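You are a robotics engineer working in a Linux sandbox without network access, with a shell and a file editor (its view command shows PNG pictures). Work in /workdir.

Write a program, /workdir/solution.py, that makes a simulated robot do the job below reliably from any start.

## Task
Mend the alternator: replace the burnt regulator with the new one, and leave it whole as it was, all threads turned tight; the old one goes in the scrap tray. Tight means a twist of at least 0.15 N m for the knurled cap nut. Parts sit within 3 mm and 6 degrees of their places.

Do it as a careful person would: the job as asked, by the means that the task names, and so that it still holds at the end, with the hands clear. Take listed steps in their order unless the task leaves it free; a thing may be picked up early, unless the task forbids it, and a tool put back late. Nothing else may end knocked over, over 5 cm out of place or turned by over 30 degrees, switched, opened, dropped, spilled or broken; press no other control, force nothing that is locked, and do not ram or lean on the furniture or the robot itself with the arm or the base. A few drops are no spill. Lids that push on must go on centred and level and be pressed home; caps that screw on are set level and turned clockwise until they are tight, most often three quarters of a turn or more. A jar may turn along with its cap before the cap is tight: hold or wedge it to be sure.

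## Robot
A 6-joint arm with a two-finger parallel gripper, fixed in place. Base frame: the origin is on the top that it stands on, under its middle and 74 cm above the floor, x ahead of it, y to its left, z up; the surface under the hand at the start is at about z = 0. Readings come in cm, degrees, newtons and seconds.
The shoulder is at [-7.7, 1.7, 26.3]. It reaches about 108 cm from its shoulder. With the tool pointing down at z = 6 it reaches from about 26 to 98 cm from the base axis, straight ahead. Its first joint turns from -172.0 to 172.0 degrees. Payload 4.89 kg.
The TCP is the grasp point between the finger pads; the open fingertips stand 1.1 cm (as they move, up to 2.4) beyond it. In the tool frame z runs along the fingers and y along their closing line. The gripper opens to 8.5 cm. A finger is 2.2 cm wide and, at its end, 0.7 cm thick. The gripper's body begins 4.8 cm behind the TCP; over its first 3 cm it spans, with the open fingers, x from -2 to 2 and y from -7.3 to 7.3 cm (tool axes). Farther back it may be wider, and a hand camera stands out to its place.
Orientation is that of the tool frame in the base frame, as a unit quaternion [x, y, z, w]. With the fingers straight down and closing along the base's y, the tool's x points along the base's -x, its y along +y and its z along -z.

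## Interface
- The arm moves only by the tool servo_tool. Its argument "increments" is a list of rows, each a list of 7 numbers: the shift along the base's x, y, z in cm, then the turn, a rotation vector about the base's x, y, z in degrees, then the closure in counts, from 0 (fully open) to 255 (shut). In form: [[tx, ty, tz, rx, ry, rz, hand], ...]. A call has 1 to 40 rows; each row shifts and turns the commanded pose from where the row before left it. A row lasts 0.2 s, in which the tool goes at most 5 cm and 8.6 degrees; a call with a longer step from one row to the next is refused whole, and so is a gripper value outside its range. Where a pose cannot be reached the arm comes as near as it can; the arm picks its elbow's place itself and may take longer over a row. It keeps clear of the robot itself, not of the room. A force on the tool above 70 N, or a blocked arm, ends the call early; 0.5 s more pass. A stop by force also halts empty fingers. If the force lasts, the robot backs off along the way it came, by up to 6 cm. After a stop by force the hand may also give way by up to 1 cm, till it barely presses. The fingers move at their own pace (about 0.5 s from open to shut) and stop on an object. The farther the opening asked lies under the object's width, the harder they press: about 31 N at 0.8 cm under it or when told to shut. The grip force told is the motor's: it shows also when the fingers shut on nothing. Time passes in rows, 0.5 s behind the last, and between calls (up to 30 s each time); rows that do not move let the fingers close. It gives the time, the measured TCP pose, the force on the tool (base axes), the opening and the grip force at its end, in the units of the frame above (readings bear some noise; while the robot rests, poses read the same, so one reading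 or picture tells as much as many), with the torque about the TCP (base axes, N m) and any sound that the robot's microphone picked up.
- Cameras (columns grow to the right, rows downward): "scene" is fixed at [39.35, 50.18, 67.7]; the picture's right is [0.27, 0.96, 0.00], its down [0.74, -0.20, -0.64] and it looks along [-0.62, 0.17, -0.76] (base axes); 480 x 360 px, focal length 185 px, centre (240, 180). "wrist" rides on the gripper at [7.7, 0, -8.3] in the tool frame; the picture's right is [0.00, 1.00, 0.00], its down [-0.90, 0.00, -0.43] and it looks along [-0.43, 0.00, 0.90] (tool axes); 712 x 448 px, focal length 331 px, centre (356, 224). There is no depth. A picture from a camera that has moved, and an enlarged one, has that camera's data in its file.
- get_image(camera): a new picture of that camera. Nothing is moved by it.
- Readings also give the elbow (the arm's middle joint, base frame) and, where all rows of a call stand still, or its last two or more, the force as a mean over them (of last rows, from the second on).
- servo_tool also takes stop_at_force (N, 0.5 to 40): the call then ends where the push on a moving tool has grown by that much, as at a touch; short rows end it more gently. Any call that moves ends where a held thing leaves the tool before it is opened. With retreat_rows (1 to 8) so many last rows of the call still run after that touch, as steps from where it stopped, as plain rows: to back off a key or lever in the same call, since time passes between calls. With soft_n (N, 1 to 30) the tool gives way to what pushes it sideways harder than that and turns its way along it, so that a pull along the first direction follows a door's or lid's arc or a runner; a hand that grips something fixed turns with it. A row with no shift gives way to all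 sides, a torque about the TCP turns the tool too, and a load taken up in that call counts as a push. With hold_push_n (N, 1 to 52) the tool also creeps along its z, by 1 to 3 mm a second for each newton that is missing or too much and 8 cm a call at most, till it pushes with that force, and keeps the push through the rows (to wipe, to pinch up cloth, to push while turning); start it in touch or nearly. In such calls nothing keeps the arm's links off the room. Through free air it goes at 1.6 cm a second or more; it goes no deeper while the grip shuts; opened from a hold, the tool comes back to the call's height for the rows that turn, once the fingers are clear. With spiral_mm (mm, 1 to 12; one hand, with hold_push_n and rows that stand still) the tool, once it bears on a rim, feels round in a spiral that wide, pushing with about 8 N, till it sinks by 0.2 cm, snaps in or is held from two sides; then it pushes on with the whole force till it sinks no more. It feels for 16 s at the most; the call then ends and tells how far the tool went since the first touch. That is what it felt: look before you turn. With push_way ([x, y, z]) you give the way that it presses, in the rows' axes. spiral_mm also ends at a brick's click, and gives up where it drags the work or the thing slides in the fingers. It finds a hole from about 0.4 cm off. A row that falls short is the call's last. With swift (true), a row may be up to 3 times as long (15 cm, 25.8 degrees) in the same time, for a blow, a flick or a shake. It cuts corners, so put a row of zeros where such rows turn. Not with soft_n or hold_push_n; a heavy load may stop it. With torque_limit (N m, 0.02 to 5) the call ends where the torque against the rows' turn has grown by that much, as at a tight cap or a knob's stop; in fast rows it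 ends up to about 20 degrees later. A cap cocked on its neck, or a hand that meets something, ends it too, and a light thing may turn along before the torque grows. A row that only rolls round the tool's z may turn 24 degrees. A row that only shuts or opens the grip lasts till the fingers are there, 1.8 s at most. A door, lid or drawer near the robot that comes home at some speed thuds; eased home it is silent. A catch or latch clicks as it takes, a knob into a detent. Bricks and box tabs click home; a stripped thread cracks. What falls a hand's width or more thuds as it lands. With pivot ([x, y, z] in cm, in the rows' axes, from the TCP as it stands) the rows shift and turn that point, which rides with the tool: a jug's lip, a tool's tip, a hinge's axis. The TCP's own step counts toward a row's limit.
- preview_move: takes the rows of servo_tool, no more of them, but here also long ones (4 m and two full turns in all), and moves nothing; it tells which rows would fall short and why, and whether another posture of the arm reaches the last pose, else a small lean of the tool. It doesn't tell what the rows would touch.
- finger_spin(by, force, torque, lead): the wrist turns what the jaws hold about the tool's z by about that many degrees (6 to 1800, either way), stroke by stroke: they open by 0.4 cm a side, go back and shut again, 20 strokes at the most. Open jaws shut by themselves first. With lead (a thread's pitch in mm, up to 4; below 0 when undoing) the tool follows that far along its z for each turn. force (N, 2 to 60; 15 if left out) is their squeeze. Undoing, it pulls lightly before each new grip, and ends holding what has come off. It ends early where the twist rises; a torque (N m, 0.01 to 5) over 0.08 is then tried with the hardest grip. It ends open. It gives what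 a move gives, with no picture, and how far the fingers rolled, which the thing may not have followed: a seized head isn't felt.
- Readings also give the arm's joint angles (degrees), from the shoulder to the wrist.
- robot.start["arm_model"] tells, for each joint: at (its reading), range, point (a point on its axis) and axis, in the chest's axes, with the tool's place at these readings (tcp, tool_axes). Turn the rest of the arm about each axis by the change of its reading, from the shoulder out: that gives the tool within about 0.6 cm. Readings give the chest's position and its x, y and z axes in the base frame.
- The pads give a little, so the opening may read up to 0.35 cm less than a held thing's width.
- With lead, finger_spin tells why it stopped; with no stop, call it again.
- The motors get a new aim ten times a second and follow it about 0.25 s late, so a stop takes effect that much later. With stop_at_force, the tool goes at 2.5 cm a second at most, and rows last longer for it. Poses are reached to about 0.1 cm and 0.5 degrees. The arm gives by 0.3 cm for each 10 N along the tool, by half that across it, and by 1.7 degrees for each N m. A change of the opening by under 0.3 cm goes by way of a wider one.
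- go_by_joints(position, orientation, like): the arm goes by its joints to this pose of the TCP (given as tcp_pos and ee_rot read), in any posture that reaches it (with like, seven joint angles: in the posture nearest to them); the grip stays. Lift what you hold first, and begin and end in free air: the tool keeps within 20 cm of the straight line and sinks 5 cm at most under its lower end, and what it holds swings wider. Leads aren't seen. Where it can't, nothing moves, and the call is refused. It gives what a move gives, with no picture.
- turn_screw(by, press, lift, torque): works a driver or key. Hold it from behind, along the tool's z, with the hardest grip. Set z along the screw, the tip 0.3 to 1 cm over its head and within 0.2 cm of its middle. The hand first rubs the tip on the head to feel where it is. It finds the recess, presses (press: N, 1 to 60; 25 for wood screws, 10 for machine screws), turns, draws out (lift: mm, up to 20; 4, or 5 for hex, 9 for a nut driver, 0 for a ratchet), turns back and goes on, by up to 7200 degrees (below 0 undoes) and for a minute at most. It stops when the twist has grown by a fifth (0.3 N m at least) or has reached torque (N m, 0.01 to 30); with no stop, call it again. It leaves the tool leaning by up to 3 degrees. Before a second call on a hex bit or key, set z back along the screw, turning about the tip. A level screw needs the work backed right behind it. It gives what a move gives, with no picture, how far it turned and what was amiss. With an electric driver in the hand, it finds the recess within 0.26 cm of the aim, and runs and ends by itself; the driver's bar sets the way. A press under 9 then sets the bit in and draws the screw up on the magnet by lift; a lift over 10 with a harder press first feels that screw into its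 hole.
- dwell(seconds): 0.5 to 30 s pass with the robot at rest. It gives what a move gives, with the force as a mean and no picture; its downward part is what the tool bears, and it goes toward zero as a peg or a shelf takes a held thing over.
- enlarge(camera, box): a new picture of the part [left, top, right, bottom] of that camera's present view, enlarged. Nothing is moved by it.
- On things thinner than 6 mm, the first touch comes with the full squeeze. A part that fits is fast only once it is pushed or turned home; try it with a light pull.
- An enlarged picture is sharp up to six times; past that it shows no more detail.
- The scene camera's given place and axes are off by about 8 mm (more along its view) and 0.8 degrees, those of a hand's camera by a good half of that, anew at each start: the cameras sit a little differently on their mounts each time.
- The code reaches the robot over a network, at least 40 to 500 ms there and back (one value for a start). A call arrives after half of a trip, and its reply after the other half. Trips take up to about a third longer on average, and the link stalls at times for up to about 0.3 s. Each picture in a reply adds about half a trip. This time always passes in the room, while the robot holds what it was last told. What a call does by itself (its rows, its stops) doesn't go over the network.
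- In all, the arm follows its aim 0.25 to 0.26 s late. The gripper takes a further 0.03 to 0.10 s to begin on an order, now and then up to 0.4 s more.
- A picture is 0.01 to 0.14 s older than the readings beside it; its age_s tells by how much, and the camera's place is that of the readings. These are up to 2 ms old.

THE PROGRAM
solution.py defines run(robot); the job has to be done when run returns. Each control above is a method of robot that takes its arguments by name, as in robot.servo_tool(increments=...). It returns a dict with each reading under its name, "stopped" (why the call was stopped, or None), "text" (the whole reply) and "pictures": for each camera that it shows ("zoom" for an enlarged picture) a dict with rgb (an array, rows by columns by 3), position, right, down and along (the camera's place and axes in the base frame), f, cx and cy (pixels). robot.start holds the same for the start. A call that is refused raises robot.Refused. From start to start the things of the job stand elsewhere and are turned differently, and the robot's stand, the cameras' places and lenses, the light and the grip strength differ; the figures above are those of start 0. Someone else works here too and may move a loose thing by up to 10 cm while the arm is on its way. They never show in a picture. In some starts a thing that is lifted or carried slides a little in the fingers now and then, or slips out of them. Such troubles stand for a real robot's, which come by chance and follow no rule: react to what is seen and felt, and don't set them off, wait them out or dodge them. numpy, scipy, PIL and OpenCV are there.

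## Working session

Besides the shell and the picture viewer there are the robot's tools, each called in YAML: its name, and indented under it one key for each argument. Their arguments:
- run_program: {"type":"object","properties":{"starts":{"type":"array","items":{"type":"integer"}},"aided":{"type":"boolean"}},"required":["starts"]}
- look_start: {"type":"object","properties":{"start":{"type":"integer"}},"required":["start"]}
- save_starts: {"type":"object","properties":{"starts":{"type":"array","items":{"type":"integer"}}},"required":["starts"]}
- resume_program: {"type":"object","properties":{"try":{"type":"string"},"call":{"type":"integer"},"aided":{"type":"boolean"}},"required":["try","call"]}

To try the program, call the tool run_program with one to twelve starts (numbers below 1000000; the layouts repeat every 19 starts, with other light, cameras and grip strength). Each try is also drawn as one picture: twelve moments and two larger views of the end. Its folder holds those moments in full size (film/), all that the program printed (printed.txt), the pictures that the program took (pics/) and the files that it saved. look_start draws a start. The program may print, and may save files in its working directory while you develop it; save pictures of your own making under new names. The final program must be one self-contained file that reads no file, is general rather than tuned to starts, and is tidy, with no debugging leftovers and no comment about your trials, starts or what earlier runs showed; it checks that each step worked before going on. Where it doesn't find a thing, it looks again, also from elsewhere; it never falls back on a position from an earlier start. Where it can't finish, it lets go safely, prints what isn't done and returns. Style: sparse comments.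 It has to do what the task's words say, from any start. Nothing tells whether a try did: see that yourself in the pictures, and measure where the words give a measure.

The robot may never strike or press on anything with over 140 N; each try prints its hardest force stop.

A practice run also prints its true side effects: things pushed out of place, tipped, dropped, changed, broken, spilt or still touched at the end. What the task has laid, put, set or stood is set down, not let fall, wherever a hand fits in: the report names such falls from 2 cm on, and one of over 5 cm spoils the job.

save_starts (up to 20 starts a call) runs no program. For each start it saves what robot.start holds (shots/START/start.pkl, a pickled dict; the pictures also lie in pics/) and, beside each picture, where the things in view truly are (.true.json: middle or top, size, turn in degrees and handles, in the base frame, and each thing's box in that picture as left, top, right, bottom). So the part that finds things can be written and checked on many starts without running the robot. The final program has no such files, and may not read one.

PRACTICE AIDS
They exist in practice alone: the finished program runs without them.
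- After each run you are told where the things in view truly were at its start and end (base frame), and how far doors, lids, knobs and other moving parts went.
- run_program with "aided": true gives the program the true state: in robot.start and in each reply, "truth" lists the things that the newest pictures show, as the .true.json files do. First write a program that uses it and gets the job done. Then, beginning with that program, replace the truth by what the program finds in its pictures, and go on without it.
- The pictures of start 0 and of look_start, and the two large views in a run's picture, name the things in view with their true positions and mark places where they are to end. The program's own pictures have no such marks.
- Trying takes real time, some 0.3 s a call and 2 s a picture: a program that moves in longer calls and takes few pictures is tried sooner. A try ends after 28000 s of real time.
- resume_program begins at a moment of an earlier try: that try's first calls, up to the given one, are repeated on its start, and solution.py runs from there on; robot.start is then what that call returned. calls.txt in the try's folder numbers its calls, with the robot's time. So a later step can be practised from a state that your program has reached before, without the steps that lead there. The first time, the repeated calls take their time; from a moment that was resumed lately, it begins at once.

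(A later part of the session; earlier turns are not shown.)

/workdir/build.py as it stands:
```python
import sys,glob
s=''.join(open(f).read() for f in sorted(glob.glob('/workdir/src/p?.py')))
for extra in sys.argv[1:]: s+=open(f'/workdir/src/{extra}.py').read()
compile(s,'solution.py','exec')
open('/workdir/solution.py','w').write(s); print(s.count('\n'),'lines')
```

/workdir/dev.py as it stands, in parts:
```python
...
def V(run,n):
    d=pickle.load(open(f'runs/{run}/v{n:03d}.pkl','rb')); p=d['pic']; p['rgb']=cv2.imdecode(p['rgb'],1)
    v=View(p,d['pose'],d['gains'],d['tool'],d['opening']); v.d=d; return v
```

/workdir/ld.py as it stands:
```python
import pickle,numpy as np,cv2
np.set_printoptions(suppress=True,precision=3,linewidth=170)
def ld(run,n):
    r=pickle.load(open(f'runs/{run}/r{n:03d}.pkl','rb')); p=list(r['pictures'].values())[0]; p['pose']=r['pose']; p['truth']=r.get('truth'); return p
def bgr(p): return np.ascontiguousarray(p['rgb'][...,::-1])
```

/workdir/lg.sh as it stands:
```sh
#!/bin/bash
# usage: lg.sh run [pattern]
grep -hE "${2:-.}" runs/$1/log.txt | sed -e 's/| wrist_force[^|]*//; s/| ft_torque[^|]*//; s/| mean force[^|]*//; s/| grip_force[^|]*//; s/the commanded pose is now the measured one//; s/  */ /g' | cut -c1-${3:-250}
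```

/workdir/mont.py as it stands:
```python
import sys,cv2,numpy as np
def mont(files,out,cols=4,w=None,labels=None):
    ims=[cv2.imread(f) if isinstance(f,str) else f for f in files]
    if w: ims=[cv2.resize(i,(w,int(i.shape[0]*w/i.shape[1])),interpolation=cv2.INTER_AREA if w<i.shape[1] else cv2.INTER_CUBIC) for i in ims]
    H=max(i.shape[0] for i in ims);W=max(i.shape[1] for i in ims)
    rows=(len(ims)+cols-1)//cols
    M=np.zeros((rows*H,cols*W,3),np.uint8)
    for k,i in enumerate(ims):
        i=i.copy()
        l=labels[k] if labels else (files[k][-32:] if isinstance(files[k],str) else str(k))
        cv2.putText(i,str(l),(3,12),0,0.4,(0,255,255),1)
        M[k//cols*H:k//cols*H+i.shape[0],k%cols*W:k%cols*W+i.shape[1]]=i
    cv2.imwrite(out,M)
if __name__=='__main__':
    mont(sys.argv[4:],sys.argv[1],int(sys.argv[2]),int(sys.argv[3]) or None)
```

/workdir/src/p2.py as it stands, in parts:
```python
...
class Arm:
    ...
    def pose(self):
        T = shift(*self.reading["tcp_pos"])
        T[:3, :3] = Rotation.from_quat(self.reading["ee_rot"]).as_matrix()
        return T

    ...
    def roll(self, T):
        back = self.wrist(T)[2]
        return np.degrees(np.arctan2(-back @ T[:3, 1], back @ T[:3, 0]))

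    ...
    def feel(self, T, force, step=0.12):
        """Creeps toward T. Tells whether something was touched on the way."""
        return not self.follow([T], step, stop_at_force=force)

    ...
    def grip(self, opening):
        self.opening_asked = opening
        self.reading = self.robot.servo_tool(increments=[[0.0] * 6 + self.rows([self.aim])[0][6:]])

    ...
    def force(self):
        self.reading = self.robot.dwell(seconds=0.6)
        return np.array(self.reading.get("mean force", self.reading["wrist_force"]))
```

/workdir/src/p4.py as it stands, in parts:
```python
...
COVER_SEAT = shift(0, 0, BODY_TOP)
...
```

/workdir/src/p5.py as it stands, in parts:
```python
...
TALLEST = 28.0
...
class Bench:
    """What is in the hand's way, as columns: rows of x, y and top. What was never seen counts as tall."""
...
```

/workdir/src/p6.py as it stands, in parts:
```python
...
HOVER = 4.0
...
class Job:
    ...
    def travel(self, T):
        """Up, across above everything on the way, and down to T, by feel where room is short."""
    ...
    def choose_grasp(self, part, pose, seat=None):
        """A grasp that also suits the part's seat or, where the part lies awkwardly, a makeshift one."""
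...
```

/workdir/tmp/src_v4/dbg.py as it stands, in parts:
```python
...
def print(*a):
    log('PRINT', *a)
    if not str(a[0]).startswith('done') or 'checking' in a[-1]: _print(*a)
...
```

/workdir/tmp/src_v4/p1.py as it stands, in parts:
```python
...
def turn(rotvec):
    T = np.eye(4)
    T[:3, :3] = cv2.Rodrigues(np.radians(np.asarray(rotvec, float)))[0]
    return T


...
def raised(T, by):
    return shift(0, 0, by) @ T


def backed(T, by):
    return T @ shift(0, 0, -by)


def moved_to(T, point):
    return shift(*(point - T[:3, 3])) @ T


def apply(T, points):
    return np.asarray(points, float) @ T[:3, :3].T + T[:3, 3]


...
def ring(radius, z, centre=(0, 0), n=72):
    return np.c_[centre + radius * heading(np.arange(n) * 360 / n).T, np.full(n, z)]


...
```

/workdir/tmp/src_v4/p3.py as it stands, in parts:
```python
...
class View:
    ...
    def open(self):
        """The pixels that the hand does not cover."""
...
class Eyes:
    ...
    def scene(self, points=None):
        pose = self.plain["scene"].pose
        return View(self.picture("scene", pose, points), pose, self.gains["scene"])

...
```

View /workdir/tmp/a.png

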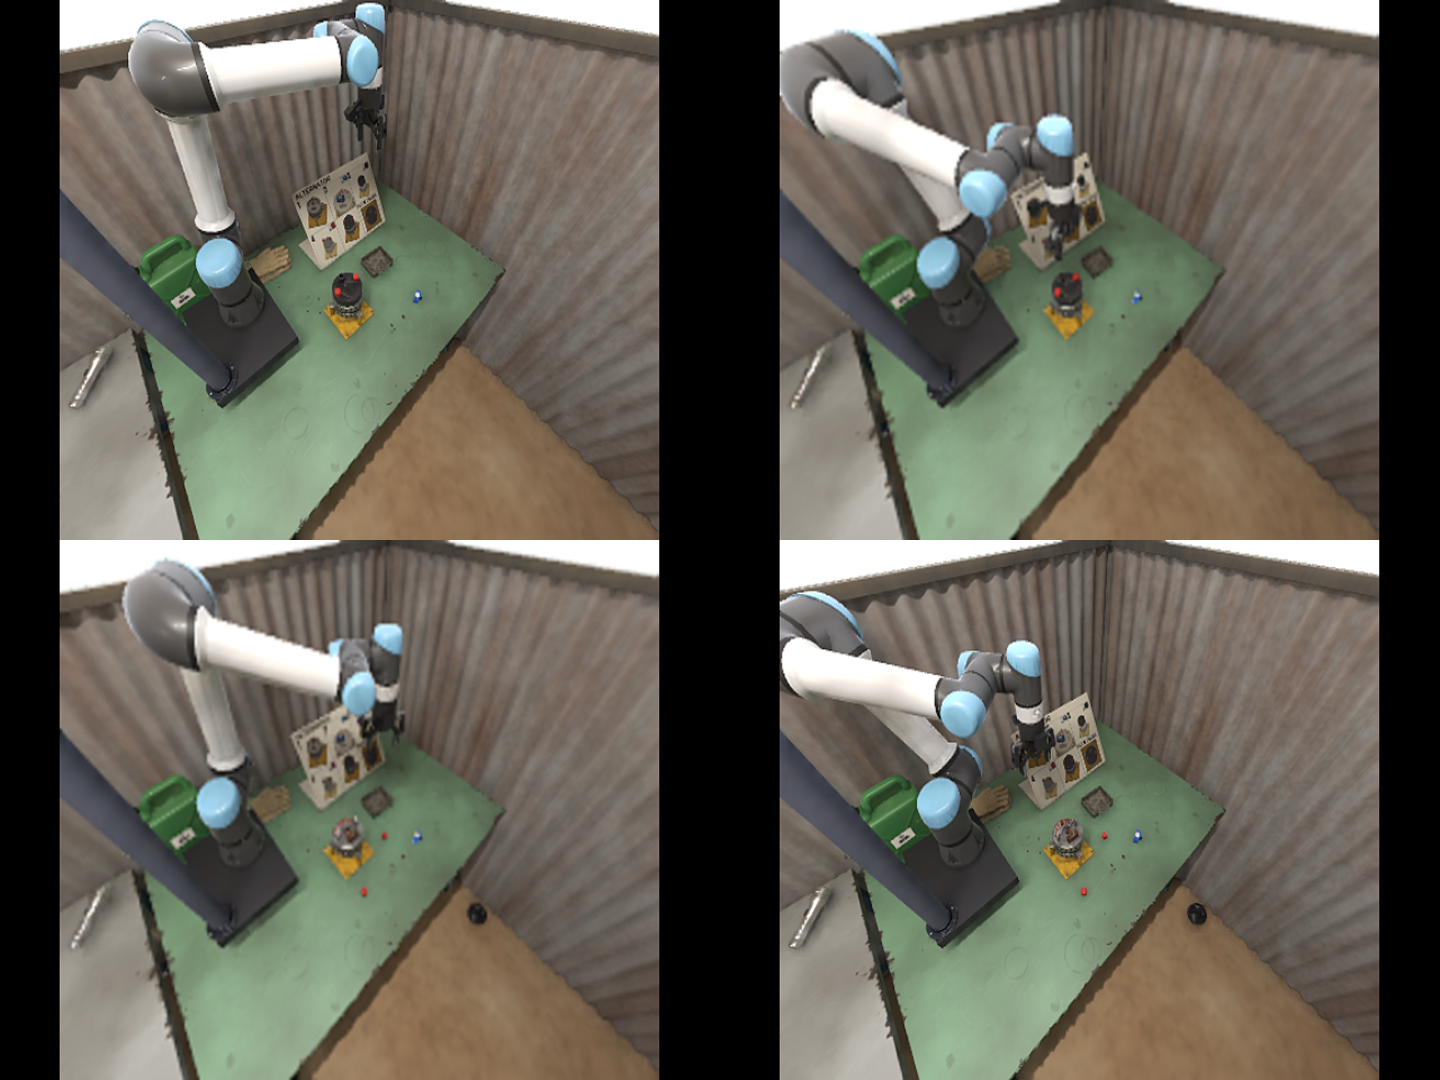

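```bash
cd /workdir && cat t6.py | head -30; cat dev.py | head -40; cat > t18.py <<'E'
from t6 import *
run='024_start3'
st=pickle.load(open('shots/3/start.pkl','rb'))
class R: start=st; Refused=Exception
j=Job(R); d=pickle.load(open(f'runs/{run}/v139.pkl','rb'))
print(d['tool'], d['poses'][2], d['site'])
print(j.arm.side_step,j.arm.wrist_length,j.arm.hand_length)
d=pickle.load(open(f'runs/{run}/v140.pkl','rb'))
print(d['tool'])
E
python3 t18.py; sed -n 725,750p runs/024_start3/calls.txt; grep "^1546" runs/024_start3/log.txt
```

```text
from dev import *
import re,collections
P={'cap nut':Nut(),'cover':Cover(),'burnt regulator':Regulator('o','brown',True),'new regulator':Regulator('n','blue',False),'scrap tray':Tray()}
def vec(s): return np.array([float(x) for x in s.split()])
def sights(run):
    for l in open(f'runs/{run}/log.txt' if glob.glob(f'runs/{run}/log.txt') else f'runs/{run}/printed.txt'):
        m=re.match(r'\s*\S+ v(\d+) sight (.*) True \[(.*?)\] r\[(.*?)\]',l)
        if m and int(m[1])>10: yield int(m[1]),m[2],shift(*vec(m[3]))@turn(vec(m[4]))
if __name__=='__main__':
    import sys
    R=collections.defaultdict(list)
    for run in [r[5:] for pat in sys.argv[1:] for r in sorted(glob.glob('runs/'+pat))]:
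        for n,name,T in sights(run):
            v=V(run,n); p=P[name]; T,s=fit_edges([v],p.outlines,v.d['site']@T,RESTING)
            R[name].append((round(float(s),2),round(float(p.agreement([v],T)),2),run,n))
    for k,r in R.items():
        a=np.array([x[:2] for x in r]); print(k,len(r),np.percentile(a,[0,5,50],axis=0).T.ravel(),sorted(r)[:2],sorted(r,key=lambda x:x[1])[:3])
        if k=='cover': print(sorted(x[1] for x in r)[:40])
import glob,pickle,types,time
from ld import *
from mont import mont
for _f in sorted(glob.glob('/workdir/src/p?.py')): exec(compile(open(_f).read(),_f,'exec'))
def tool_of(p):
    T=shift(*p['pose']['tcp_pos']); T[:3,:3]=Rotation.from_quat(p['pose']['ee_rot']).as_matrix(); return T
def eyes_of(s):
    rb=types.SimpleNamespace(start=pickle.load(open(f'shots/{s}/start.pkl','rb')))
    return Eyes(rb,Arm(rb))
def view_of(e,p):
    T=tool_of(p); v=View(p,T@e.mount,e.gains['wrist'],T,p['pose']['gripper_width']); v.p=p; return v
NUTO=[Outline(np.r_[ring(1.06,0),ring(1.06,1.47),ring(0.95,1.6)],'red')]
def truth(p,name):
    return [t for t in p['truth'] if t['name']==name]
def calibrated(s):
    e=eyes_of(s); P=[ld(f'010_start{s}',n) for n in range(1,16)]
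    e.gains['wrist']=white_balance(P[0])
    t=truth(P[0],'alternator cover')[0]
    V=[view_of(e,p) for p in P]
    site=e.calibrate(V[:10],flat(*t['centre'][:2],0,t['yaw']),NUTO,[shift(u,0,14.1) for u in (-4.2,4.2)])
    return e,site,[view_of(e,p) for p in P]
def img(v): return np.clip(np.dstack([v.b,v.g,v.r]),0,255).astype(np.uint8)
def rect(v,T,half,res,gain=1):
    a=np.arange(-half,half+1e-6,res); xx,yy=np.meshgrid(a,-a)
    px=v.project(apply(T,np.dstack([xx,yy,0*xx]))).astype(np.float32)
    o=np.clip(cv2.remap(img(v),px[...,0],px[...,1],cv2.INTER_CUBIC)*float(gain),0,255).astype(np.uint8)
    return o
def grid(o,half,res,step=0.5):
    for a in np.arange(-int(half/step),int(half/step)+1)*step:
        for b in np.arange(-int(half/step),int(half/step)+1)*step:
            cv2.circle(o,(int(round((a+half)/res)),int(round((b+half)/res))),2 if a%1==0 and b%1==0 else 1,(0,255,255) if a or b else (0,0,255),-1)
    return o
def draw(v,outlines,T,im=None,col=(0,255,255),k=1):
    im=cv2.resize(img(v),None,fx=k,fy=k,interpolation=cv2.INTER_CUBIC) if im is None else im
    for o in outlines:
        if o.shows(v,T):
            h=cv2.convexHull(np.round(((v.project(apply(T,o.points))+.5)*k-.5)*16).astype(np.int32)); cv2.polylines(im,[h],True,col,1,cv2.LINE_AA,4)
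    return im
def crop(v,im,pts,k=1,m=25,size=400):
    px=(v.project(pts)+.5)*k; c=(px.min(0)+px.max(0))/2; h=np.ptp(px,axis=0).max()/2+m
[[-0.991  0.136 -0.004 -2.55 ]
 [ 0.136  0.991  0.002 42.88 ]
 [ 0.004  0.002 -1.    19.17 ]
 [ 0.     0.     0.     1.   ]] [[-0.5    0.     0.866 -4.533]
 [-0.866 -0.    -0.5   44.292]
 [ 0.    -1.     0.     5.49 ]
 [ 0.     0.     0.     1.   ]] [[ 0.    -1.     0.    16.507]
 [ 1.     0.     0.    46.984]
 [ 0.     0.     1.     0.   ]
 [ 0.     0.     0.     1.   ]]
13.399458521224254 9.99615986248825 24.202215000000002
[[-0.851 -0.525 -0.001 -2.27 ]
 [-0.525  0.851 -0.002 44.21 ]
 [ 0.002 -0.001 -1.    19.14 ]
 [ 0.     0.     0.     1.   ]]
725 1506.4 s servo_tool
726 1510.9 s servo_tool
727 1512.8 s servo_tool
728 1521.1 s servo_tool
729 1521.6 s get_image
730 1523.5 s servo_tool
731 1526.0 s servo_tool
732 1529.1 s servo_tool
733 1530.4 s servo_tool
734 1532.3 s servo_tool
735 1532.8 s preview_move
736 1535.7 s servo_tool
737 1538.8 s servo_tool
738 1541.1 s servo_tool
739 1541.5 s enlarge
740 1542.1 s preview_move
741 1543.4 s servo_tool
742 1546.5 s servo_tool
743 1549.0 s servo_tool
744 1550.2 s servo_tool
745 1552.3 s servo_tool
746 1552.8 s preview_move
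747 1555.1 s servo_tool
748 1558.8 s servo_tool
749 1559.9 s servo_tool
750 1560.3 s enlarge
1546.5    > servo_tool {} tcp_pos: [3.37, 40.78, 7.67] | wrist_force: [1.1, 0.1, -0.2] | ft_torque: [0.02, 0.0, 0.02] | gripper_width: 4.35 | grip_force: 1.9 | stops so far: 1, the hardest at 70 N | stopped in row 8: the force on the tool passed its limit at 70 N (the readings are from after the stop); the commanded pose is now the measured one
```

```bash
cd /workdir && cat > t18.py <<'E'
from t6 import *
run='024_start3'
st=pickle.load(open('shots/3/start.pkl','rb'))
class R:
    start=st; Refused=KeyError
    @staticmethod
    def preview_move(**k): return {}
    @staticmethod
    def servo_tool(increments,**k):
        T=j.arm.aim.copy()
        for r in increments: T=moved_to(turn(r[3:6])@T,T[:3,3]+r[:3])
        print(len(increments),'rows ->',T[:3,3],T[:3,2],round(j.arm.roll(T)),k)
        return dict(st,tcp_pos=T[:3,3],ee_rot=Rotation.from_matrix(T[:3,:3]).as_quat(),stopped=None,text='',gripper_width=j.arm.opening_asked)
j=Job(R); d=pickle.load(open(f'runs/{run}/v139.pkl','rb'))
j.site=d['site']; j.bench=Bench(j.site,[V(run,k) for k in range(3,11)],j.parts)
for p,T in zip(j.parts,d['poses']): p.pose=T
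j.arm.aim=d['tool']; print(j.arm.roll(d['tool']))
g=j.choose_grasp(j.cover,j.cover.pose,COVER_SEAT); print(g)
j.arm.grip(4); j.travel(backed(j.cover.pose@g.tool,HOVER))
for n in (137,138,139,140): print(n,pickle.load(open(f'runs/{run}/v{n}.pkl','rb'))['time'])
E
python3 t18.py; head -5 runs/024_start3/calls.txt; ls runs/024_start3/pics | sed -n '1,6p;270,290p'
```

```text
91.10413431450476
Grasp(tool=array([[-0.   , -1.   ,  0.   , -0.   ],
       [-0.799,  0.   ,  0.602,  2.017],
       [-0.602,  0.   , -0.799,  5.838],
       [ 0.   ,  0.   ,  0.   ,  1.   ]]), width=2.4, up=array([0., 0., 1.]), flaw=np.float64(2.233333333333334))
1 rows -> [-2.55 42.88 19.17] [-0.004  0.002 -1.   ] 91 {}
11 rows -> [ 3.289 39.776 19.17 ] [-0.692  0.399 -0.602] 61 {}
8 rows -> [ 3.289 39.776  5.881] [-0.692  0.399 -0.602] 61 {}
137 1492.7
138 1521.1
139 1541.1
140 1559.9
1 0.3 s get_image
2 0.9 s get_image
3 1.5 s preview_move
4 3.4 s servo_tool
5 6.5 s servo_tool
000_scene.json
000_scene.png
000_wrist.json
000_wrist.png
001_scene.json
001_scene.png
674_wrist.png
680_zoom.json
680_zoom.png
685_zoom.json
685_zoom.png
689_zoom.json
689_zoom.png
696_zoom.json
696_zoom.png
701_zoom.json
701_zoom.png
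719_zoom.json
719_zoom.png
729_zoom.json
729_zoom.png
730_wrist.json
730_wrist.png
735_zoom.json
735_zoom.png
740_zoom.json
740_zoom.png
```

View /workdir/runs/024_start3/film.png

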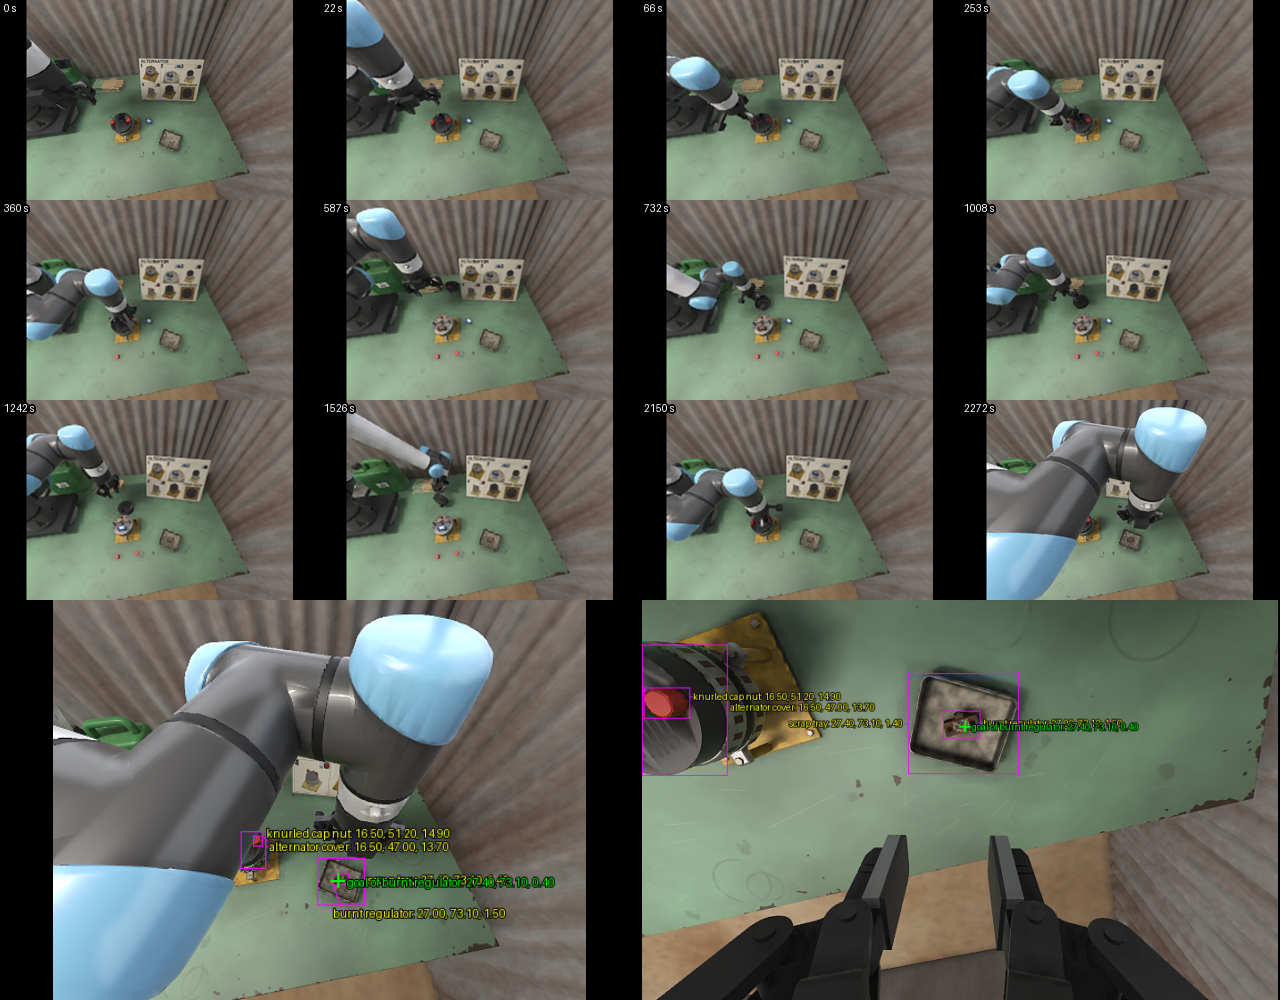

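```bash
cd /workdir && cat > src/x6.py <<'E'

def run(robot):
    arm = Arm(robot)
    print(arm.pose.round(2))
    touched = arm.feel(raised(arm.aim, 5.8 - arm.aim[2, 3]), 6, step=0.3)
    print(touched, arm.reading['text'])
    arm.force(); print(arm.reading['text'])
    robot.get_image(camera='wrist')
    e = Eyes(robot, arm); e.scene(arm.pose[:3, 3] + ring(18, 0))
E
python3 build.py x6
```

```text
1571 lines
```

resume_program:
  try: "024_start3"
  call: 742
  aided: true

```text
start 3: the program crashed; ended at 1557 s after 3 calls; force stops 0; side effects: alt cover was dropped, not set down; picture: runs/025_start3/film.png
truly, at the start (base frame, cm): regulator middle [13.2, 61.4, 1.1], turned 52.0 degrees; alternator cover middle [16.5, 47.0, 13.7], turned 90.0 degrees; knurled cap nut middle [16.5, 42.8, 14.9], turned 90.0 degrees; knurled cap nut middle [16.5, 51.2, 14.9], turned 90.0 degrees; alt scrap top [27.4, 73.1, 0.4], turned 59.0 degrees
truly, at the end (base frame, cm): regulator middle [19.1, 47.0, 12.1], turned 90.0 degrees; alternator cover middle [-2.1, 43.8, 5.4], turned -118.0 degrees; knurled cap nut middle [31.5, 41.5, 0.8], turned 96.0 degrees; knurled cap nut middle [31.6, 52.5, 0.8], turned -159.0 degrees; burnt regulator middle [27.0, 73.1, 1.5], turned 89.0 degrees; alt scrap top [27.4, 73.1, 0.4], turned 59.0 degrees; work gloves middle [-24.4, 31.1, 1.3], turned 82.0 degrees; scrap tray middle [27.4, 73.1, 1.4], turned 59.0 degrees
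[[-0.53  0.48 -0.7   3.56]
 [ 0.29  0.88  0.38 40.81]
 [ 0.8  -0.   -0.6  19.19]
 [ 0.    0.    0.    1.  ]]
True time: 1554.8
tcp_pos: [3.51, 40.74, 8.65]
ee_rot: [0.22, 0.868, 0.11, -0.432]
wrist_force: [0.2, -1.0, 0.0]
ft_torque: [0.0, 0.01, 0.0]
gripper_width: 8.46
grip_force: 0.1
joint angles: [42.6, 21.8, 0.0, 147.9, 146.7, 41.0, 60.5]
elbow: [17.16, 11.25, 65.73]
joints allow a turn about the tool's z of: [110.0, -230.0]
chest position: [0.01, 0.0, 26.31]
chest axes: [[1.0, 0.0, 0.0], [0.0, 1.0, 0.0], [0.0, 0.0, 1.0]]
stopped in row 37: the force on the tool changed by as much as was asked; the commanded pose now lies on the row's line, as far along as the tool got
time: 1556.3
tcp_pos: [3.51, 40.74, 8.65]
ee_rot: [0.22, 0.868, 0.11, -0.432]
wrist_force: [-0.3, -0.4, -0.2]
mean force: [-0.19, -0.23, -0.05]
ft_torque: [0.02, -0.04, -0.02]
gripper_width: 8.46
grip_force: 0.0
joint angles: [42.6, 21.8, 0.0, 147.9, 146.6, 41.0, 60.5]
elbow: [17.16, 11.25, 65.73]
chest position: [0.01, 0.0, 26.31]
chest axes: [[1.0, 0.0, 0.0], [0.0, 1.0, 0.0], [0.0, 0.0, 1.0]]
Traceback (most recent call last):
  File "solution.py", line 1571, in run
    e = Eyes(robot, arm); e.scene(arm.pose[:3, 3] + ring(18, 0))
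  File "solution.py", line 536, in __init__
    self.mount = inv(arm.pose) @ camera_pose(first["wrist"])
                                             ~~~~~^^^^^^^^^
KeyError: 'wrist'
```

```bash
cd /workdir && cat > t19.py <<'E'
from t6 import *
ims=[]
for run in sorted(glob.glob('runs/023*')):
    site,c=pickle.load(open(run+'/bench.pkl','rb'))
    im=np.full((390,390,3),255,np.uint8); o=site[:2,3]
    px=lambda p:(int(195+3*(p[0]-o[0])),int(195-3*(p[1]-o[1])))
    for p in c: cv2.circle(im,px(p),2,(0,0,200) if p[2]==TALLEST else (int(230-7*p[2]),)*3,-1)
    cv2.circle(im,px((6,0)),84,(255,0,0),1)
    for f in glob.glob(run+'/v*.pkl'):
        T=pickle.load(open(f,'rb'))['tool']; cv2.circle(im,px(T[:3,3]),2,(0,160,0),-1); cv2.line(im,px(T[:3,3]),px(apply(T,[10,0,-9])),(0,160,0))
    cv2.putText(im,run[5:],(5,15),0,.5,(0,0,0)); ims.append(im)
cv2.imwrite('tmp/a.png',np.vstack([np.hstack(ims[i:i+4]) for i in (0,4,8)]))
E
python3 t19.py
```

```text
(no output)
```

View /workdir/tmp/a.png

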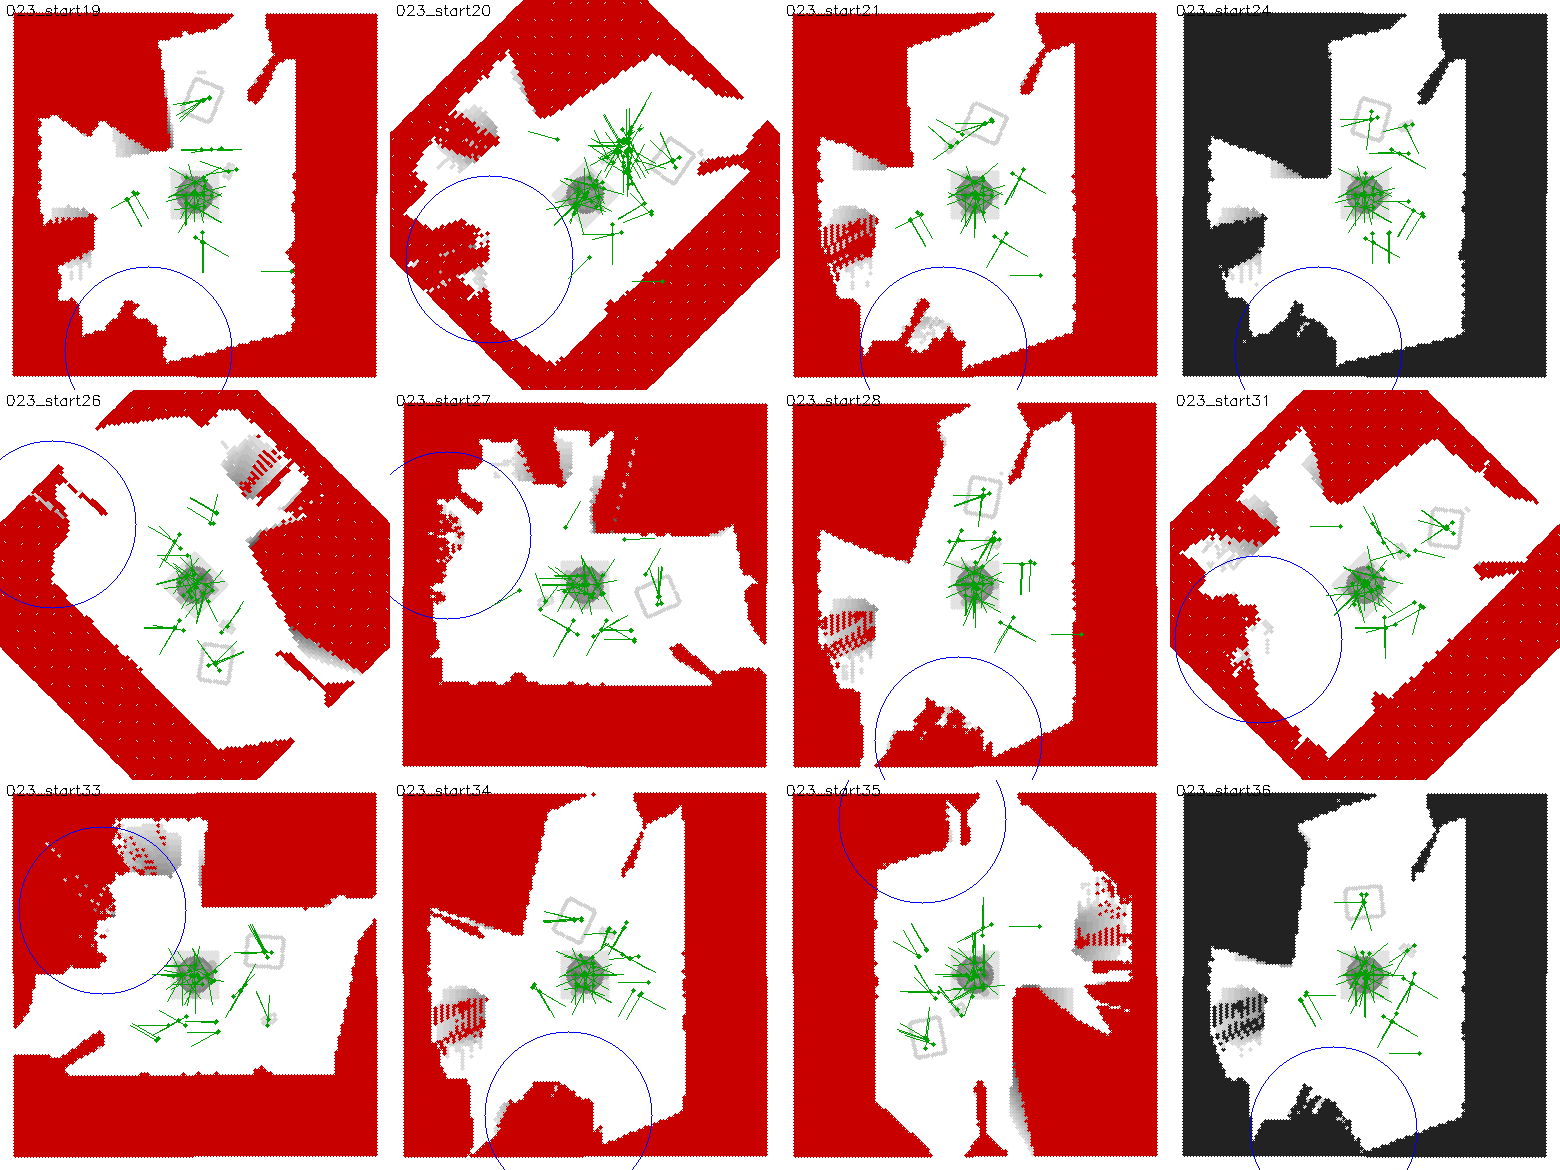

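```bash
cd /workdir && ./lg.sh 024_start5 '^ (55|56|57|58|59|6|7[0-6])[0-9]+\.' 200; echo; ./lg.sh 024_start7 '^ (6[0-9]|7[0-9]|8[0-9])[0-9]\.' 200; echo; ./lg.sh 024_start7 '^(1[2-6])[0-9][0-9]\.' 200 | grep -v "sight cover False"
```

```text
 557.1 v33 examine cover [ -7.4 -19.6 1.6] True [ -7.07 -18.32 4.53] r[154. -55.8 -8.3] c [ -7.36 -18.67 3.05] [0.05, 0.61, 0.78, 0.6, 0.78, 0.63, 0.78, 0.52] T[ -7.56 -18.89 2. ] y-42 t164
 557.1 pinch flaw 22.8 up [-0. -1. -0.] lean 53
 569.6 v34 sight cover True [ -7.2 -18.17 4.53] r[158.3 -40.6 -6.1] [0.8] T[ -7.56 -18.89 2. ] y-42 t164
 569.6 pinch flaw 41.0 up [ 0. 0.29 -0.96] lean 1
 575.6 v35 sight cover True [ -7.08 -18.33 4.53] r[153.9 -56. -8.4] [0.91] T[ -7.56 -18.89 2. ] y-42 t164
 575.6 pinch flaw 22.8 up [-0. -1. -0.] lean 53
 581.7 v36 sight cover True [ -7.28 -18.16 4.53] r[159.1 -37. -5.5] [0.82] T[ -7.56 -18.89 2. ] y-42 t164
 581.7 pinch flaw 41.0 up [ 0. 0.29 -0.96] lean 1
 587.7 v37 sight cover True [ -7.09 -18.31 4.53] r[153.8 -56.5 -8.4] [0.9] T[ -7.56 -18.89 2. ] y-42 t164
 587.7 pinch flaw 22.8 up [-0. -1. -0.] lean 53
 593.8 v38 sight cover True [ -7.26 -18.21 4.53] r[158.5 -39.6 -5.9] [0.8] T[ -7.56 -18.89 2. ] y-42 t164
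 593.8 PRINT the cover does not stay where it was seen; looking again
 602.5 v39 sight cover True [ -7.04 -18.33 4.53] r[154.1 -55.6 -8.3] [0.98] T[ -7.56 -18.89 2. ] y-42 t164
 617.4 v42 examine cover [ -7.3 -18.7 3.1] True [ -7.02 -18.34 4.53] r[153.1 -58.6 -8.8] c [ -7.32 -18.67 3.05] [0.78, 0.62, 0.77, 0.62, 0.77, 0.63, 0.77, 0.62] T[ -7.56 -18.89 2. ] y-42 t164
 617.4 pinch flaw 22.8 up [-0. -1. -0.] lean 53
 629.8 v43 sight cover True [ -6.92 -18.25 4.53] r[156.4 -47.9 -7.2] [0.67] T[ -7.56 -18.89 2. ] y-42 t164
 637.3 v44 hold cover [ 0.47 -0.03 0.04] r[ 0.2 0.2 -3.3] w 0.25 [0.98] at [ -6.89 -18.16 4.46] r[158.4 -44.8 -10.8] T[ -7.36 -18.69 2. ] y-45 t164
 654.7 v45 hold cover [0.32 0.01 0.21] r[ 0.1 0.7 -0.3] w 0.25 [0.85, 1.0] at [ -5.43 -18.77 9.06] r[-71.5 -66.4 69.9] T[ -8.06 -18.69 9.1 ] y88 t89
 661.8 lower left -0.18 off [ 0.01 0.15 -0.01] r[ 0.2 -0.3 0.2] F [0.2, -0.4, 1.2] touch True
 670.2 v46 sight cover True [ -5.18 -18.83 5.49] r[-68.9 -69.9 69.9] [0.78] T[ -7.76 -18.79 5.4 ] y91 t90
 670.2 pinch flaw 2.2 up [0. 0. 1.] lean 53
 687.4 v47 sight cover False [ -5.18 -18.83 5.49] r[-68.9 -69.9 69.9] [0.57, 0.0, 0.15, 0.17] T[ -7.76 -18.79 5.4 ] y91 t90
 687.4 v48 sight cover False [ -5.18 -18.83 5.49] r[-68.9 -69.9 69.9] [0.58, 0.0, 0.17, 0.22] T[ -7.76 -18.79 5.4 ] y91 t90
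 696.0 v49 sight cover True [ -5.1 -18.78 5.49] r[-68.9 -69.8 69.8] [0.92] T[ -7.76 -18.79 5.4 ] y91 t90
 696.0 pinch flaw 2.2 up [0. 0. 1.] lean 53
 710.5 v50 sight cover False [ -5.1 -18.78 5.49] r[-68.9 -69.8 69.8] [0.58, 0.0, 0.13, 0.14] T[ -7.76 -18.79 5.4 ] y91 t90
 710.5 v51 sight cover False [ -5.1 -18.78 5.49] r[-68.9 -69.8 69.8] [0.59, 0.0, 0.18, 0.15] T[ -7.76 -18.79 5.4 ] y91 t90
 717.8 v52 hold cover [ 0.11 0. -0.14] r[-0. -0. -0.2] w 2.37 [0.41] at [ -5.11 -18.79 5.49] r[-68.9 -69.8 69.9] T[ -7.66 -18.19 5.4 ] y89 t91
 732.2 PRINT the cover does not sit in the fingers as it should; looking again
 744.8 v55 sight cover True [-11.63 -18.7 0. ] r[ 0. 0. 163.] [0.4, 0.4, 0.39, 0.4, 0.46, 0.0, 0.82, 0.85] T[-11.66 -18.7 2.7 ] y163 t0
 762.7 v58 examine cover [-11.6 -18.7 1.6] True [-11.64 -18.72 0. ] r[ -0. -0. 162.3] c [-11.64 -18.72 1.55] [0.96, 0.96, 0.93, 0.96, 0.93, 0.76, 0.92, 0.76] T[-11.66 -18.7 2.7 ] y163 t0

 605.2 v50 examine cover [-21. 28.3 1.6] True [-21.55 28.44 4.53] r[130. 103.2 15.4] c [-21.11 28.34 3.05] [0.0, 0.6, 0.75, 0.59, 0.76, 0.59, 0.75, 0.57] T[-20.8 28.31 2. ] y79 t164
 605.2 pinch flaw 41.0 up [ 0. 0.29 -0.96] lean 1
 615.6 v51 sight cover True [-21.59 28.51 4.53] r[131.9 100.5 15. ] [0.85] T[-20.8 28.31 2. ] y79 t164
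 620.9 v52 hold cover [-0.53 0.17 0.02] r[-0. -0.1 -7.1] w 0.34 [0.9] at [-21.72 28.67 4.51] r[125.8 108.9 16.3] T[-20.94 28.45 2. ] y81 t164
 629.7 > servo_tool {} tcp_pos: [45.62, 7.7, 16.14] | gripper_width: 0.0 | heard: thud
 632.2 PRINT a part slipped out of the fingers; looking again
 638.8 v53 sight cover False [-23.31 19.37 0. ] r[ 0. 0. 75.] [0.23, 0.0, 0.28, 0.25] T[-23.51 19.41 2. ] y75 t164
 638.8 v54 sight cover False [-23.31 19.37 0. ] r[ 0. 0. 75.] [0.33, 0.0, 0.36, 0.32] T[-23.51 19.41 2. ] y75 t164
 654.1 v58 examine cover [-23.3 19.4 1.6] True [-24.25 19.55 4.53] r[131.1 101.7 15.2] c [-23.81 19.44 3.05] [0.33, 0.48, 0.62, 0.48, 0.64, 0.56, 0.75, 0.5] T[-23.51 19.41 2. ] y75 t164
 654.1 pinch flaw 22.8 up [-0. -1. -0.] lean 53
 673.7 v59 sight cover True [-24.16 19.81 4.53] r[141.3 85.1 12.7] [0.86] T[-23.51 19.41 2. ] y75 t164
 673.7 pinch flaw 41.0 up [ 0. 0.29 -0.96] lean 1
 682.4 v60 sight cover False [-24.16 19.81 4.53] r[141.3 85.1 12.7] [0.55, 0.0, 0.46, 0.34] T[-23.51 19.41 2. ] y75 t164
 682.4 v61 sight cover True [-24.18 19.55 4.53] r[126.5 107.9 16.1] [0.8] T[-23.51 19.41 2. ] y75 t164
 682.4 pinch flaw 22.8 up [-0. -1. -0.] lean 53
 696.4 v62 sight cover True [-24.29 19.58 4.53] r[132.9 99. 14.8] [0.94] T[-23.51 19.41 2. ] y75 t164
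 701.8 v63 hold cover [-0.71 -0.07 -0.03] r[0.1 0.1 7.8] w 0.41 [0.8] at [-24.27 19.6 4.54] r[139.8 93.8 21.5] T[-23.65 19.55 2.2 ] y76 t163
 705.3 preview: row 3, 4 (row 3: the arm would meet the robot's body; short by 0.7 cm and 27.0 degrees; another posture of the
 725.5 v64 hold cover [-0.44 -0.01 -0.14] r[ 0. -0.5 4.4] w 0.37 [0.82, 0.85] at [-23.43 20.91 8.93] r[ -20.3 118.4 -120.4] T[-22.8 18.42 9. ] y-165 t87
 731.8 lower left -0.01 off [-0.05 -0. -0.05] r[-0.1 -0.1 -0.1] F [-0.3, -0.1, 1.7] touch True
 742.0 v65 sight cover False [-23.38 20.78 5.49] r[ -15.6 119.4 -119.4] [0.06, 0.0] T[-17.17 10.34 2. ] y-150 t164
 742.0 v66 sight cover False [-23.38 20.78 5.49] r[ -15.6 119.4 -119.4] [0.06, 0.0] T[-17.17 10.34 2. ] y-150 t164
 757.0 v70 examine cover [-23. 19.3 5.5] False [-23.38 20.78 5.49] r[ -15.6 119.4 -119.4] c [-22.98 19.28 5.49] [0.06, 0.18, 0.17, 0.2, 0.17, 0.11, 0.07, 0.25] T[-17.17 10.34 2. ] y-150 t164
 766.9 v71 sight cover False [-23.38 20.78 5.49] r[ -15.6 119.4 -119.4] [0.0, 0.0] T[-17.17 10.34 2. ] y-150 t164
 766.9 v72 sight cover False [-23.38 20.78 5.49] r[ -15.6 119.4 -119.4] [0.02, 0.24, 0.41, 0.44] T[-17.17 10.34 2. ] y-150 t164
 783.4 v76 examine cover [-16.6 9.9 1.6] True [-16.8 9.69 4.53] r[ 45.7 -167.6 -25.1] c [-17.03 10.08 3.05] [0.01, 0.58, 0.73, 0.54, 0.73, 0.53, 0.74, 0.53] T[-17.17 10.34 2. ] y-150 t164
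 783.4 pinch flaw 22.8 up [-0. -1. -0.] lean 53
 795.5 v77 sight cover True [-16.6 9.87 4.53] r[ 63.9 -159.8 -23.9] [0.79] T[-17.17 10.34 2. ] y-150 t164
 795.5 pinch flaw 22.8 up [-0. -1. -0.] lean 53
 801.9 v78 sight cover True [-16.57 9.87 4.53] r[ 66.5 -158.4 -23.7] [0.85] T[-17.17 10.34 2. ] y-150 t164
 808.2 v79 hold cover [-0.52 0.09 -0.07] r[ 0.2 -0.1 -5.8] w 0.32 [0.82] at [-16.48 9.97 4.52] r[ 73.9 -158.7 -26.3] T[-16.81 10.55 2.1 ] y-152 t163
 811.8 preview: row 4 (row 4: the arm would meet the robot's body; short by 0.6 cm and 2.0 degrees; no clear posture reaches t
 821.5 v80 hold cover [-0.6 0.07 -0.12] r[ 0.2 -1.4 -7.1] w 0.32 [0.94, 1.0] at [-17.06 18.82 8.9 ] r[-62.1 78.5 -81.5] T[-14.46 18.11 9. ] y-104 t89
 827.6 lower left -0.05 off [-0.07 0.04 0.02] r[-0. 0.1 0.1] F [-0.6, -0.8, 1.3] touch True
 835.5 v81 sight cover True [-16.99 19.55 5.49] r[-61.6 80.1 -80.1] [0.81, 0.15, 0.16] T[-14.39 18.89 5.4 ] y-105 t90
 835.5 pinch flaw 2.2 up [0. 0. 1.] lean 53
 846.3 v82 sight cover True [-16.93 19.53 5.49] r[-61.6 80.1 -80.1] [0.7] T[-14.39 18.89 5.4 ] y-105 t90
 853.5 v83 hold cover [ 0.04 -0. -0.02] r[ 0.2 -0. -0.2] w 2.36 [0.4] at [-16.94 19.44 5.52] r[-61.8 80. -80. ] T[-14.74 18.26 5.4 ] y-107 t92
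 866.3 PRINT the cover does not sit in the fingers as it should; looking again
 878.2 v86 sight cover True [-10.58 18.4 0. ] r[ 0. 0. -63.3] [0.41, 0.44, 0.39, 0.44, 0.85, 0.82, 0.86] T[-10.5 18.39 2.7 ] y-63 t0
 895.2 v89 examine cover [-10.6 18.4 1.5] True [-10.57 18.38 0. ] r[ -0. -0. -63.4] c [-10.57 18.38 1.55] [0.81, 0.81, 0.8, 0.83, 0.79, 0.63, 0.8, 0.63] T[-10.5 18.39 2.7 ] y-63 t0

1213.0 v138 examine cover [-9.6 28.1 1.6] True [-10.07 28.16 4.53] r[157.1 45.5 6.8] c [-9.82 27.77 3.05] [0.0, 0.63, 0.81, 0.62, 0.81, 0.62, 0.82, 0.63] T[-9.7 27.51 2. ] y20 t163
1213.0 pinch flaw 41.0 up [ 0. 0.29 -0.96] lean 1
1223.6 v139 sight cover True [-9.92 28.05 4.53] r[159. 37.4 5.6] [0.69] T[-9.7 27.51 2. ] y20 t163
1230.8 v140 hold cover [-0.14 0.04 0.01] r[-0.1 0.1 0.5] w 0.27 [0.72] at [-9.81 27.9 4.59] r[159.6 36.5 5.7] T[-9.49 27.43 2. ] y19 t163
1249.1 v141 hold cover [-0.2 0.09 0.3 ] r[0. 2.2 1.3] w 0.27 [0.52, 0.72] at [-11.04 19.43 7.82] r[163.8 20.3 2.3] T[-10.99 18.88 5.3 ] y8 t163
1255.6 lower left -0.12 off [ 0.01 -0.03 0.09] r[ 0.2 0.2 -0. ] F [0.6, -0.3, 0.3] touch True
1262.8 v143 sight cover True [-11.4 19.8 4.53] r[138.5 90.1 13.5] [0.62, 0.09, 0.15, 0.36, 0.35] T[-10.92 19.09 2. ] y9 t164
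1262.8 pinch flaw 22.8 up [-0. -1. -0.] lean 53
1291.6 v151 examine cover [-11. 19.6 3.1] True [-11.01 19.81 4.53] r[162.5 14. 2.1] c [-10.93 19.36 3.05] [0.75, 0.59, 0.75, 0.59, 0.75, 0.58, 0.74, 0.57] T[-10.92 19.09 2. ] y9 t164
1291.6 pinch flaw 41.0 up [ 0. 0.29 -0.96] lean 1
1303.4 v152 sight cover True [-10.96 19.82 4.53] r[162.7 9.7 1.5] [0.76] T[-10.92 19.09 2. ] y9 t164
1309.0 v153 hold cover [ 0.55 0.04 -0.02] r[ 0.1 -0.1 6.7] w 0.37 [0.86] at [-11. 19.93 4.51] r[163.1 0.2 0. ] T[-10.99 19.17 2. ] y8 t164
1319.0 v154 hold cover [ 0.58 0.04 -0.02] r[ 0.1 -0.1 6.8] w 0.37 [0.92, 0.93] at [-11.03 19.51 7.99] r[161.7 21.2 3.1] T[-10.85 18.88 5.5 ] y23 t164
1325.2 lower left -0.04 off [ 0.03 -0.02 0.02] r[ 0.2 -0.1 0.1] F [0.0, 0.2, 0.4] touch True
1332.0 v155 sight cover True [-11.04 19.59 4.53] r[161.8 20.2 3. ] [0.71] T[-10.85 18.88 2. ] y26 t163
1332.0 pinch flaw 22.8 up [-0. -1. -0.] lean 53
1345.6 v156 sight cover True [-10.82 19.63 4.53] r[162.9 5. 0.7] [0.79] T[-10.85 18.88 2. ] y26 t163
1345.6 pinch flaw 41.0 up [ 0. 0.29 -0.96] lean 1
1354.9 v157 sight cover True [-11.07 19.54 4.53] r[161.9 19.6 2.9] [0.81] T[-10.85 18.88 2. ] y26 t163
1354.9 pinch flaw 22.8 up [-0. -1. -0.] lean 53
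1369.0 v158 sight cover True [-10.81 19.6 4.53] r[163. 4.2 0.6] [0.82] T[-10.85 18.88 2. ] y26 t163
1369.0 pinch flaw 41.0 up [ 0. 0.29 -0.96] lean 1
1378.2 v159 sight cover True [-11.09 19.53 4.53] r[161.8 20.7 3.1] [0.83] T[-10.85 18.88 2. ] y26 t163
1378.2 pinch flaw 22.8 up [-0. -1. -0.] lean 53
1392.0 v160 sight cover True [-10.75 19.6 4.53] r[163. -0. -0.] [0.83, 0.43, 0.32] T[-10.85 18.88 2. ] y26 t163
1392.0 PRINT the cover does not stay where it was seen; looking again
1403.0 v161 sight cover True [-11.06 19.56 4.53] r[162. 18.5 2.8] [0.81, 0.22, 0.22] T[-10.85 18.88 2. ] y26 t163
1419.9 v164 examine cover [-11. 19.1 3.1] True [-11.07 19.52 4.53] r[162. 18.9 2.8] c [-10.97 19.07 3.05] [0.67, 0.51, 0.67, 0.5, 0.67, 0.54, 0.67, 0.5] T[-10.85 18.88 2. ] y26 t163
1419.9 pinch flaw 22.8 up [-0. -1. -0.] lean 53
1439.8 v165 sight cover True [-10.85 19.62 4.53] r[162.9 5.3 0.8] [0.82] T[-10.85 18.88 2. ] y26 t163
1445.4 v166 hold cover [-0.48 -0.26 -0.09] r[ 0.3 -0. 5. ] w 0.42 [0.8] at [-10.55 19.73 4.4 ] r[163.1 0.1 5.9] T[-10.57 19.02 2. ] y27 t163
1448.8 > servo_tool {} tcp_pos: [58.9, 8.74, 18.91] | gripper_width: 0.0 | stopped in row 10: the held thing left the tool; 
1454.8 PRINT a part slipped out of the fingers; looking again
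1483.4 v172 examine cover [-10.9 23.6 1.6] False [-10.86 23.62 0. ] r[0. 0. 0.7] c [-10.86 23.62 1.55] [0.03, 0.45, 0.51, 0.41, 0.49, 0.36, 0.48, 0.41] T[-17.62 26.54 2. ] y18 t164
1506.8 v175 examine cover [ 4.7 25. 1.6] False [-10.86 23.62 0. ] r[0. 0. 0.7] c [-10.86 23.62 1.55] [0.0, 0.16, 0.17, 0.15, 0.09, 0.11, 0.13, 0.11] T[-17.62 26.54 2. ] y18 t164
1530.3 v178 examine cover [-17.9 26.8 1.6] True [-17.9 27.11 4.53] r[160.8 28.2 4.2] c [-17.75 26.69 3.05] [0.04, 0.49, 0.67, 0.47, 0.66, 0.5, 0.67, 0.48] T[-17.62 26.54 2. ] y18 t164
1530.3 pinch flaw 41.0 up [ 0. 0.29 -0.96] lean 1
1544.2 v179 sight cover True [-17.89 27.19 4.53] r[160.8 27.9 4.2] [0.88] T[-17.62 26.54 2. ] y18 t164
1551.4 v180 hold cover [ 0.35 -0.02 -0.06] r[ 0.1 -0. -4.9] w 0.39 [0.96] at [-17.91 27.29 4.53] r[159.6 34.7 5.3] T[-17.62 26.54 2.1 ] y19 t164
1564.1 v181 hold cover [ 0.47 -0.04 -0.06] r[ 0.1 -0.1 -6.2] w 0.39 [1.0, 1.0] at [-16.69 20.31 7.96] r[161.7 23.3 3.4] T[-16.51 19.6 5.5 ] y10 t164
1570.5 lower left -0.18 off [ 0. -0.03 0.15] r[-0. 0.1 0.3] F [-0.4, -0.1, 1.1] touch True
1577.2 v182 sight cover True [-16.94 20.31 4.53] r[160.9 27.4 4.1] [0.82] T[-16.65 19.6 2. ] y8 t163
1577.2 pinch flaw 22.8 up [-0. -1. -0.] lean 53
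1590.1 v183 sight cover True [-16.73 20.4 4.53] r[162.5 12.9 1.9] [0.83] T[-16.65 19.6 2. ] y8 t163
1590.1 pinch flaw 22.8 up [-0. -1. -0.] lean 53
1603.3 v184 sight cover True [-16.64 20.42 4.53] r[162.9 5.9 0.9] [0.75] T[-16.65 19.6 2. ] y8 t163
1609.5 v185 hold cover [-0.83 -0.07 0.03] r[ 0.2 -0.2 7.7] w 0.32 [0.81] at [-16.6 20.55 4.41] r[163. -2.2 9.1] T[-16.36 19.89 2. ] y10 t163
1619.3 > servo_tool {} tcp_pos: [55.09, 9.86, 22.53] | gripper_width: 0.01 | heard: thud | stopped in row 7: the held thing left the tool; 
1621.5 PRINT a part slipped out of the fingers; looking again
1647.4 v191 examine cover [-15.7 22.9 1.6] False [-15.68 22.94 0. ] r[ 0. 0. 10.5] c [-15.68 22.94 1.55] [0.02, 0.02, 0.01, 0.01, 0.01, 0.01, 0.01, 0.03] T[-65. -3.12 2. ] y149 t163
1693.5 v206 examine cover [ 5.7 25.4 1.6] False [-15.68 22.94 0. ] r[ 0. 0. 10.5] c [-15.68 22.94 1.55] [0.0, 0.15, 0.17, 0.13, 0.11, 0.12, 0.12, 0.16] T[-65. -3.12 2. ] y149 t163
```

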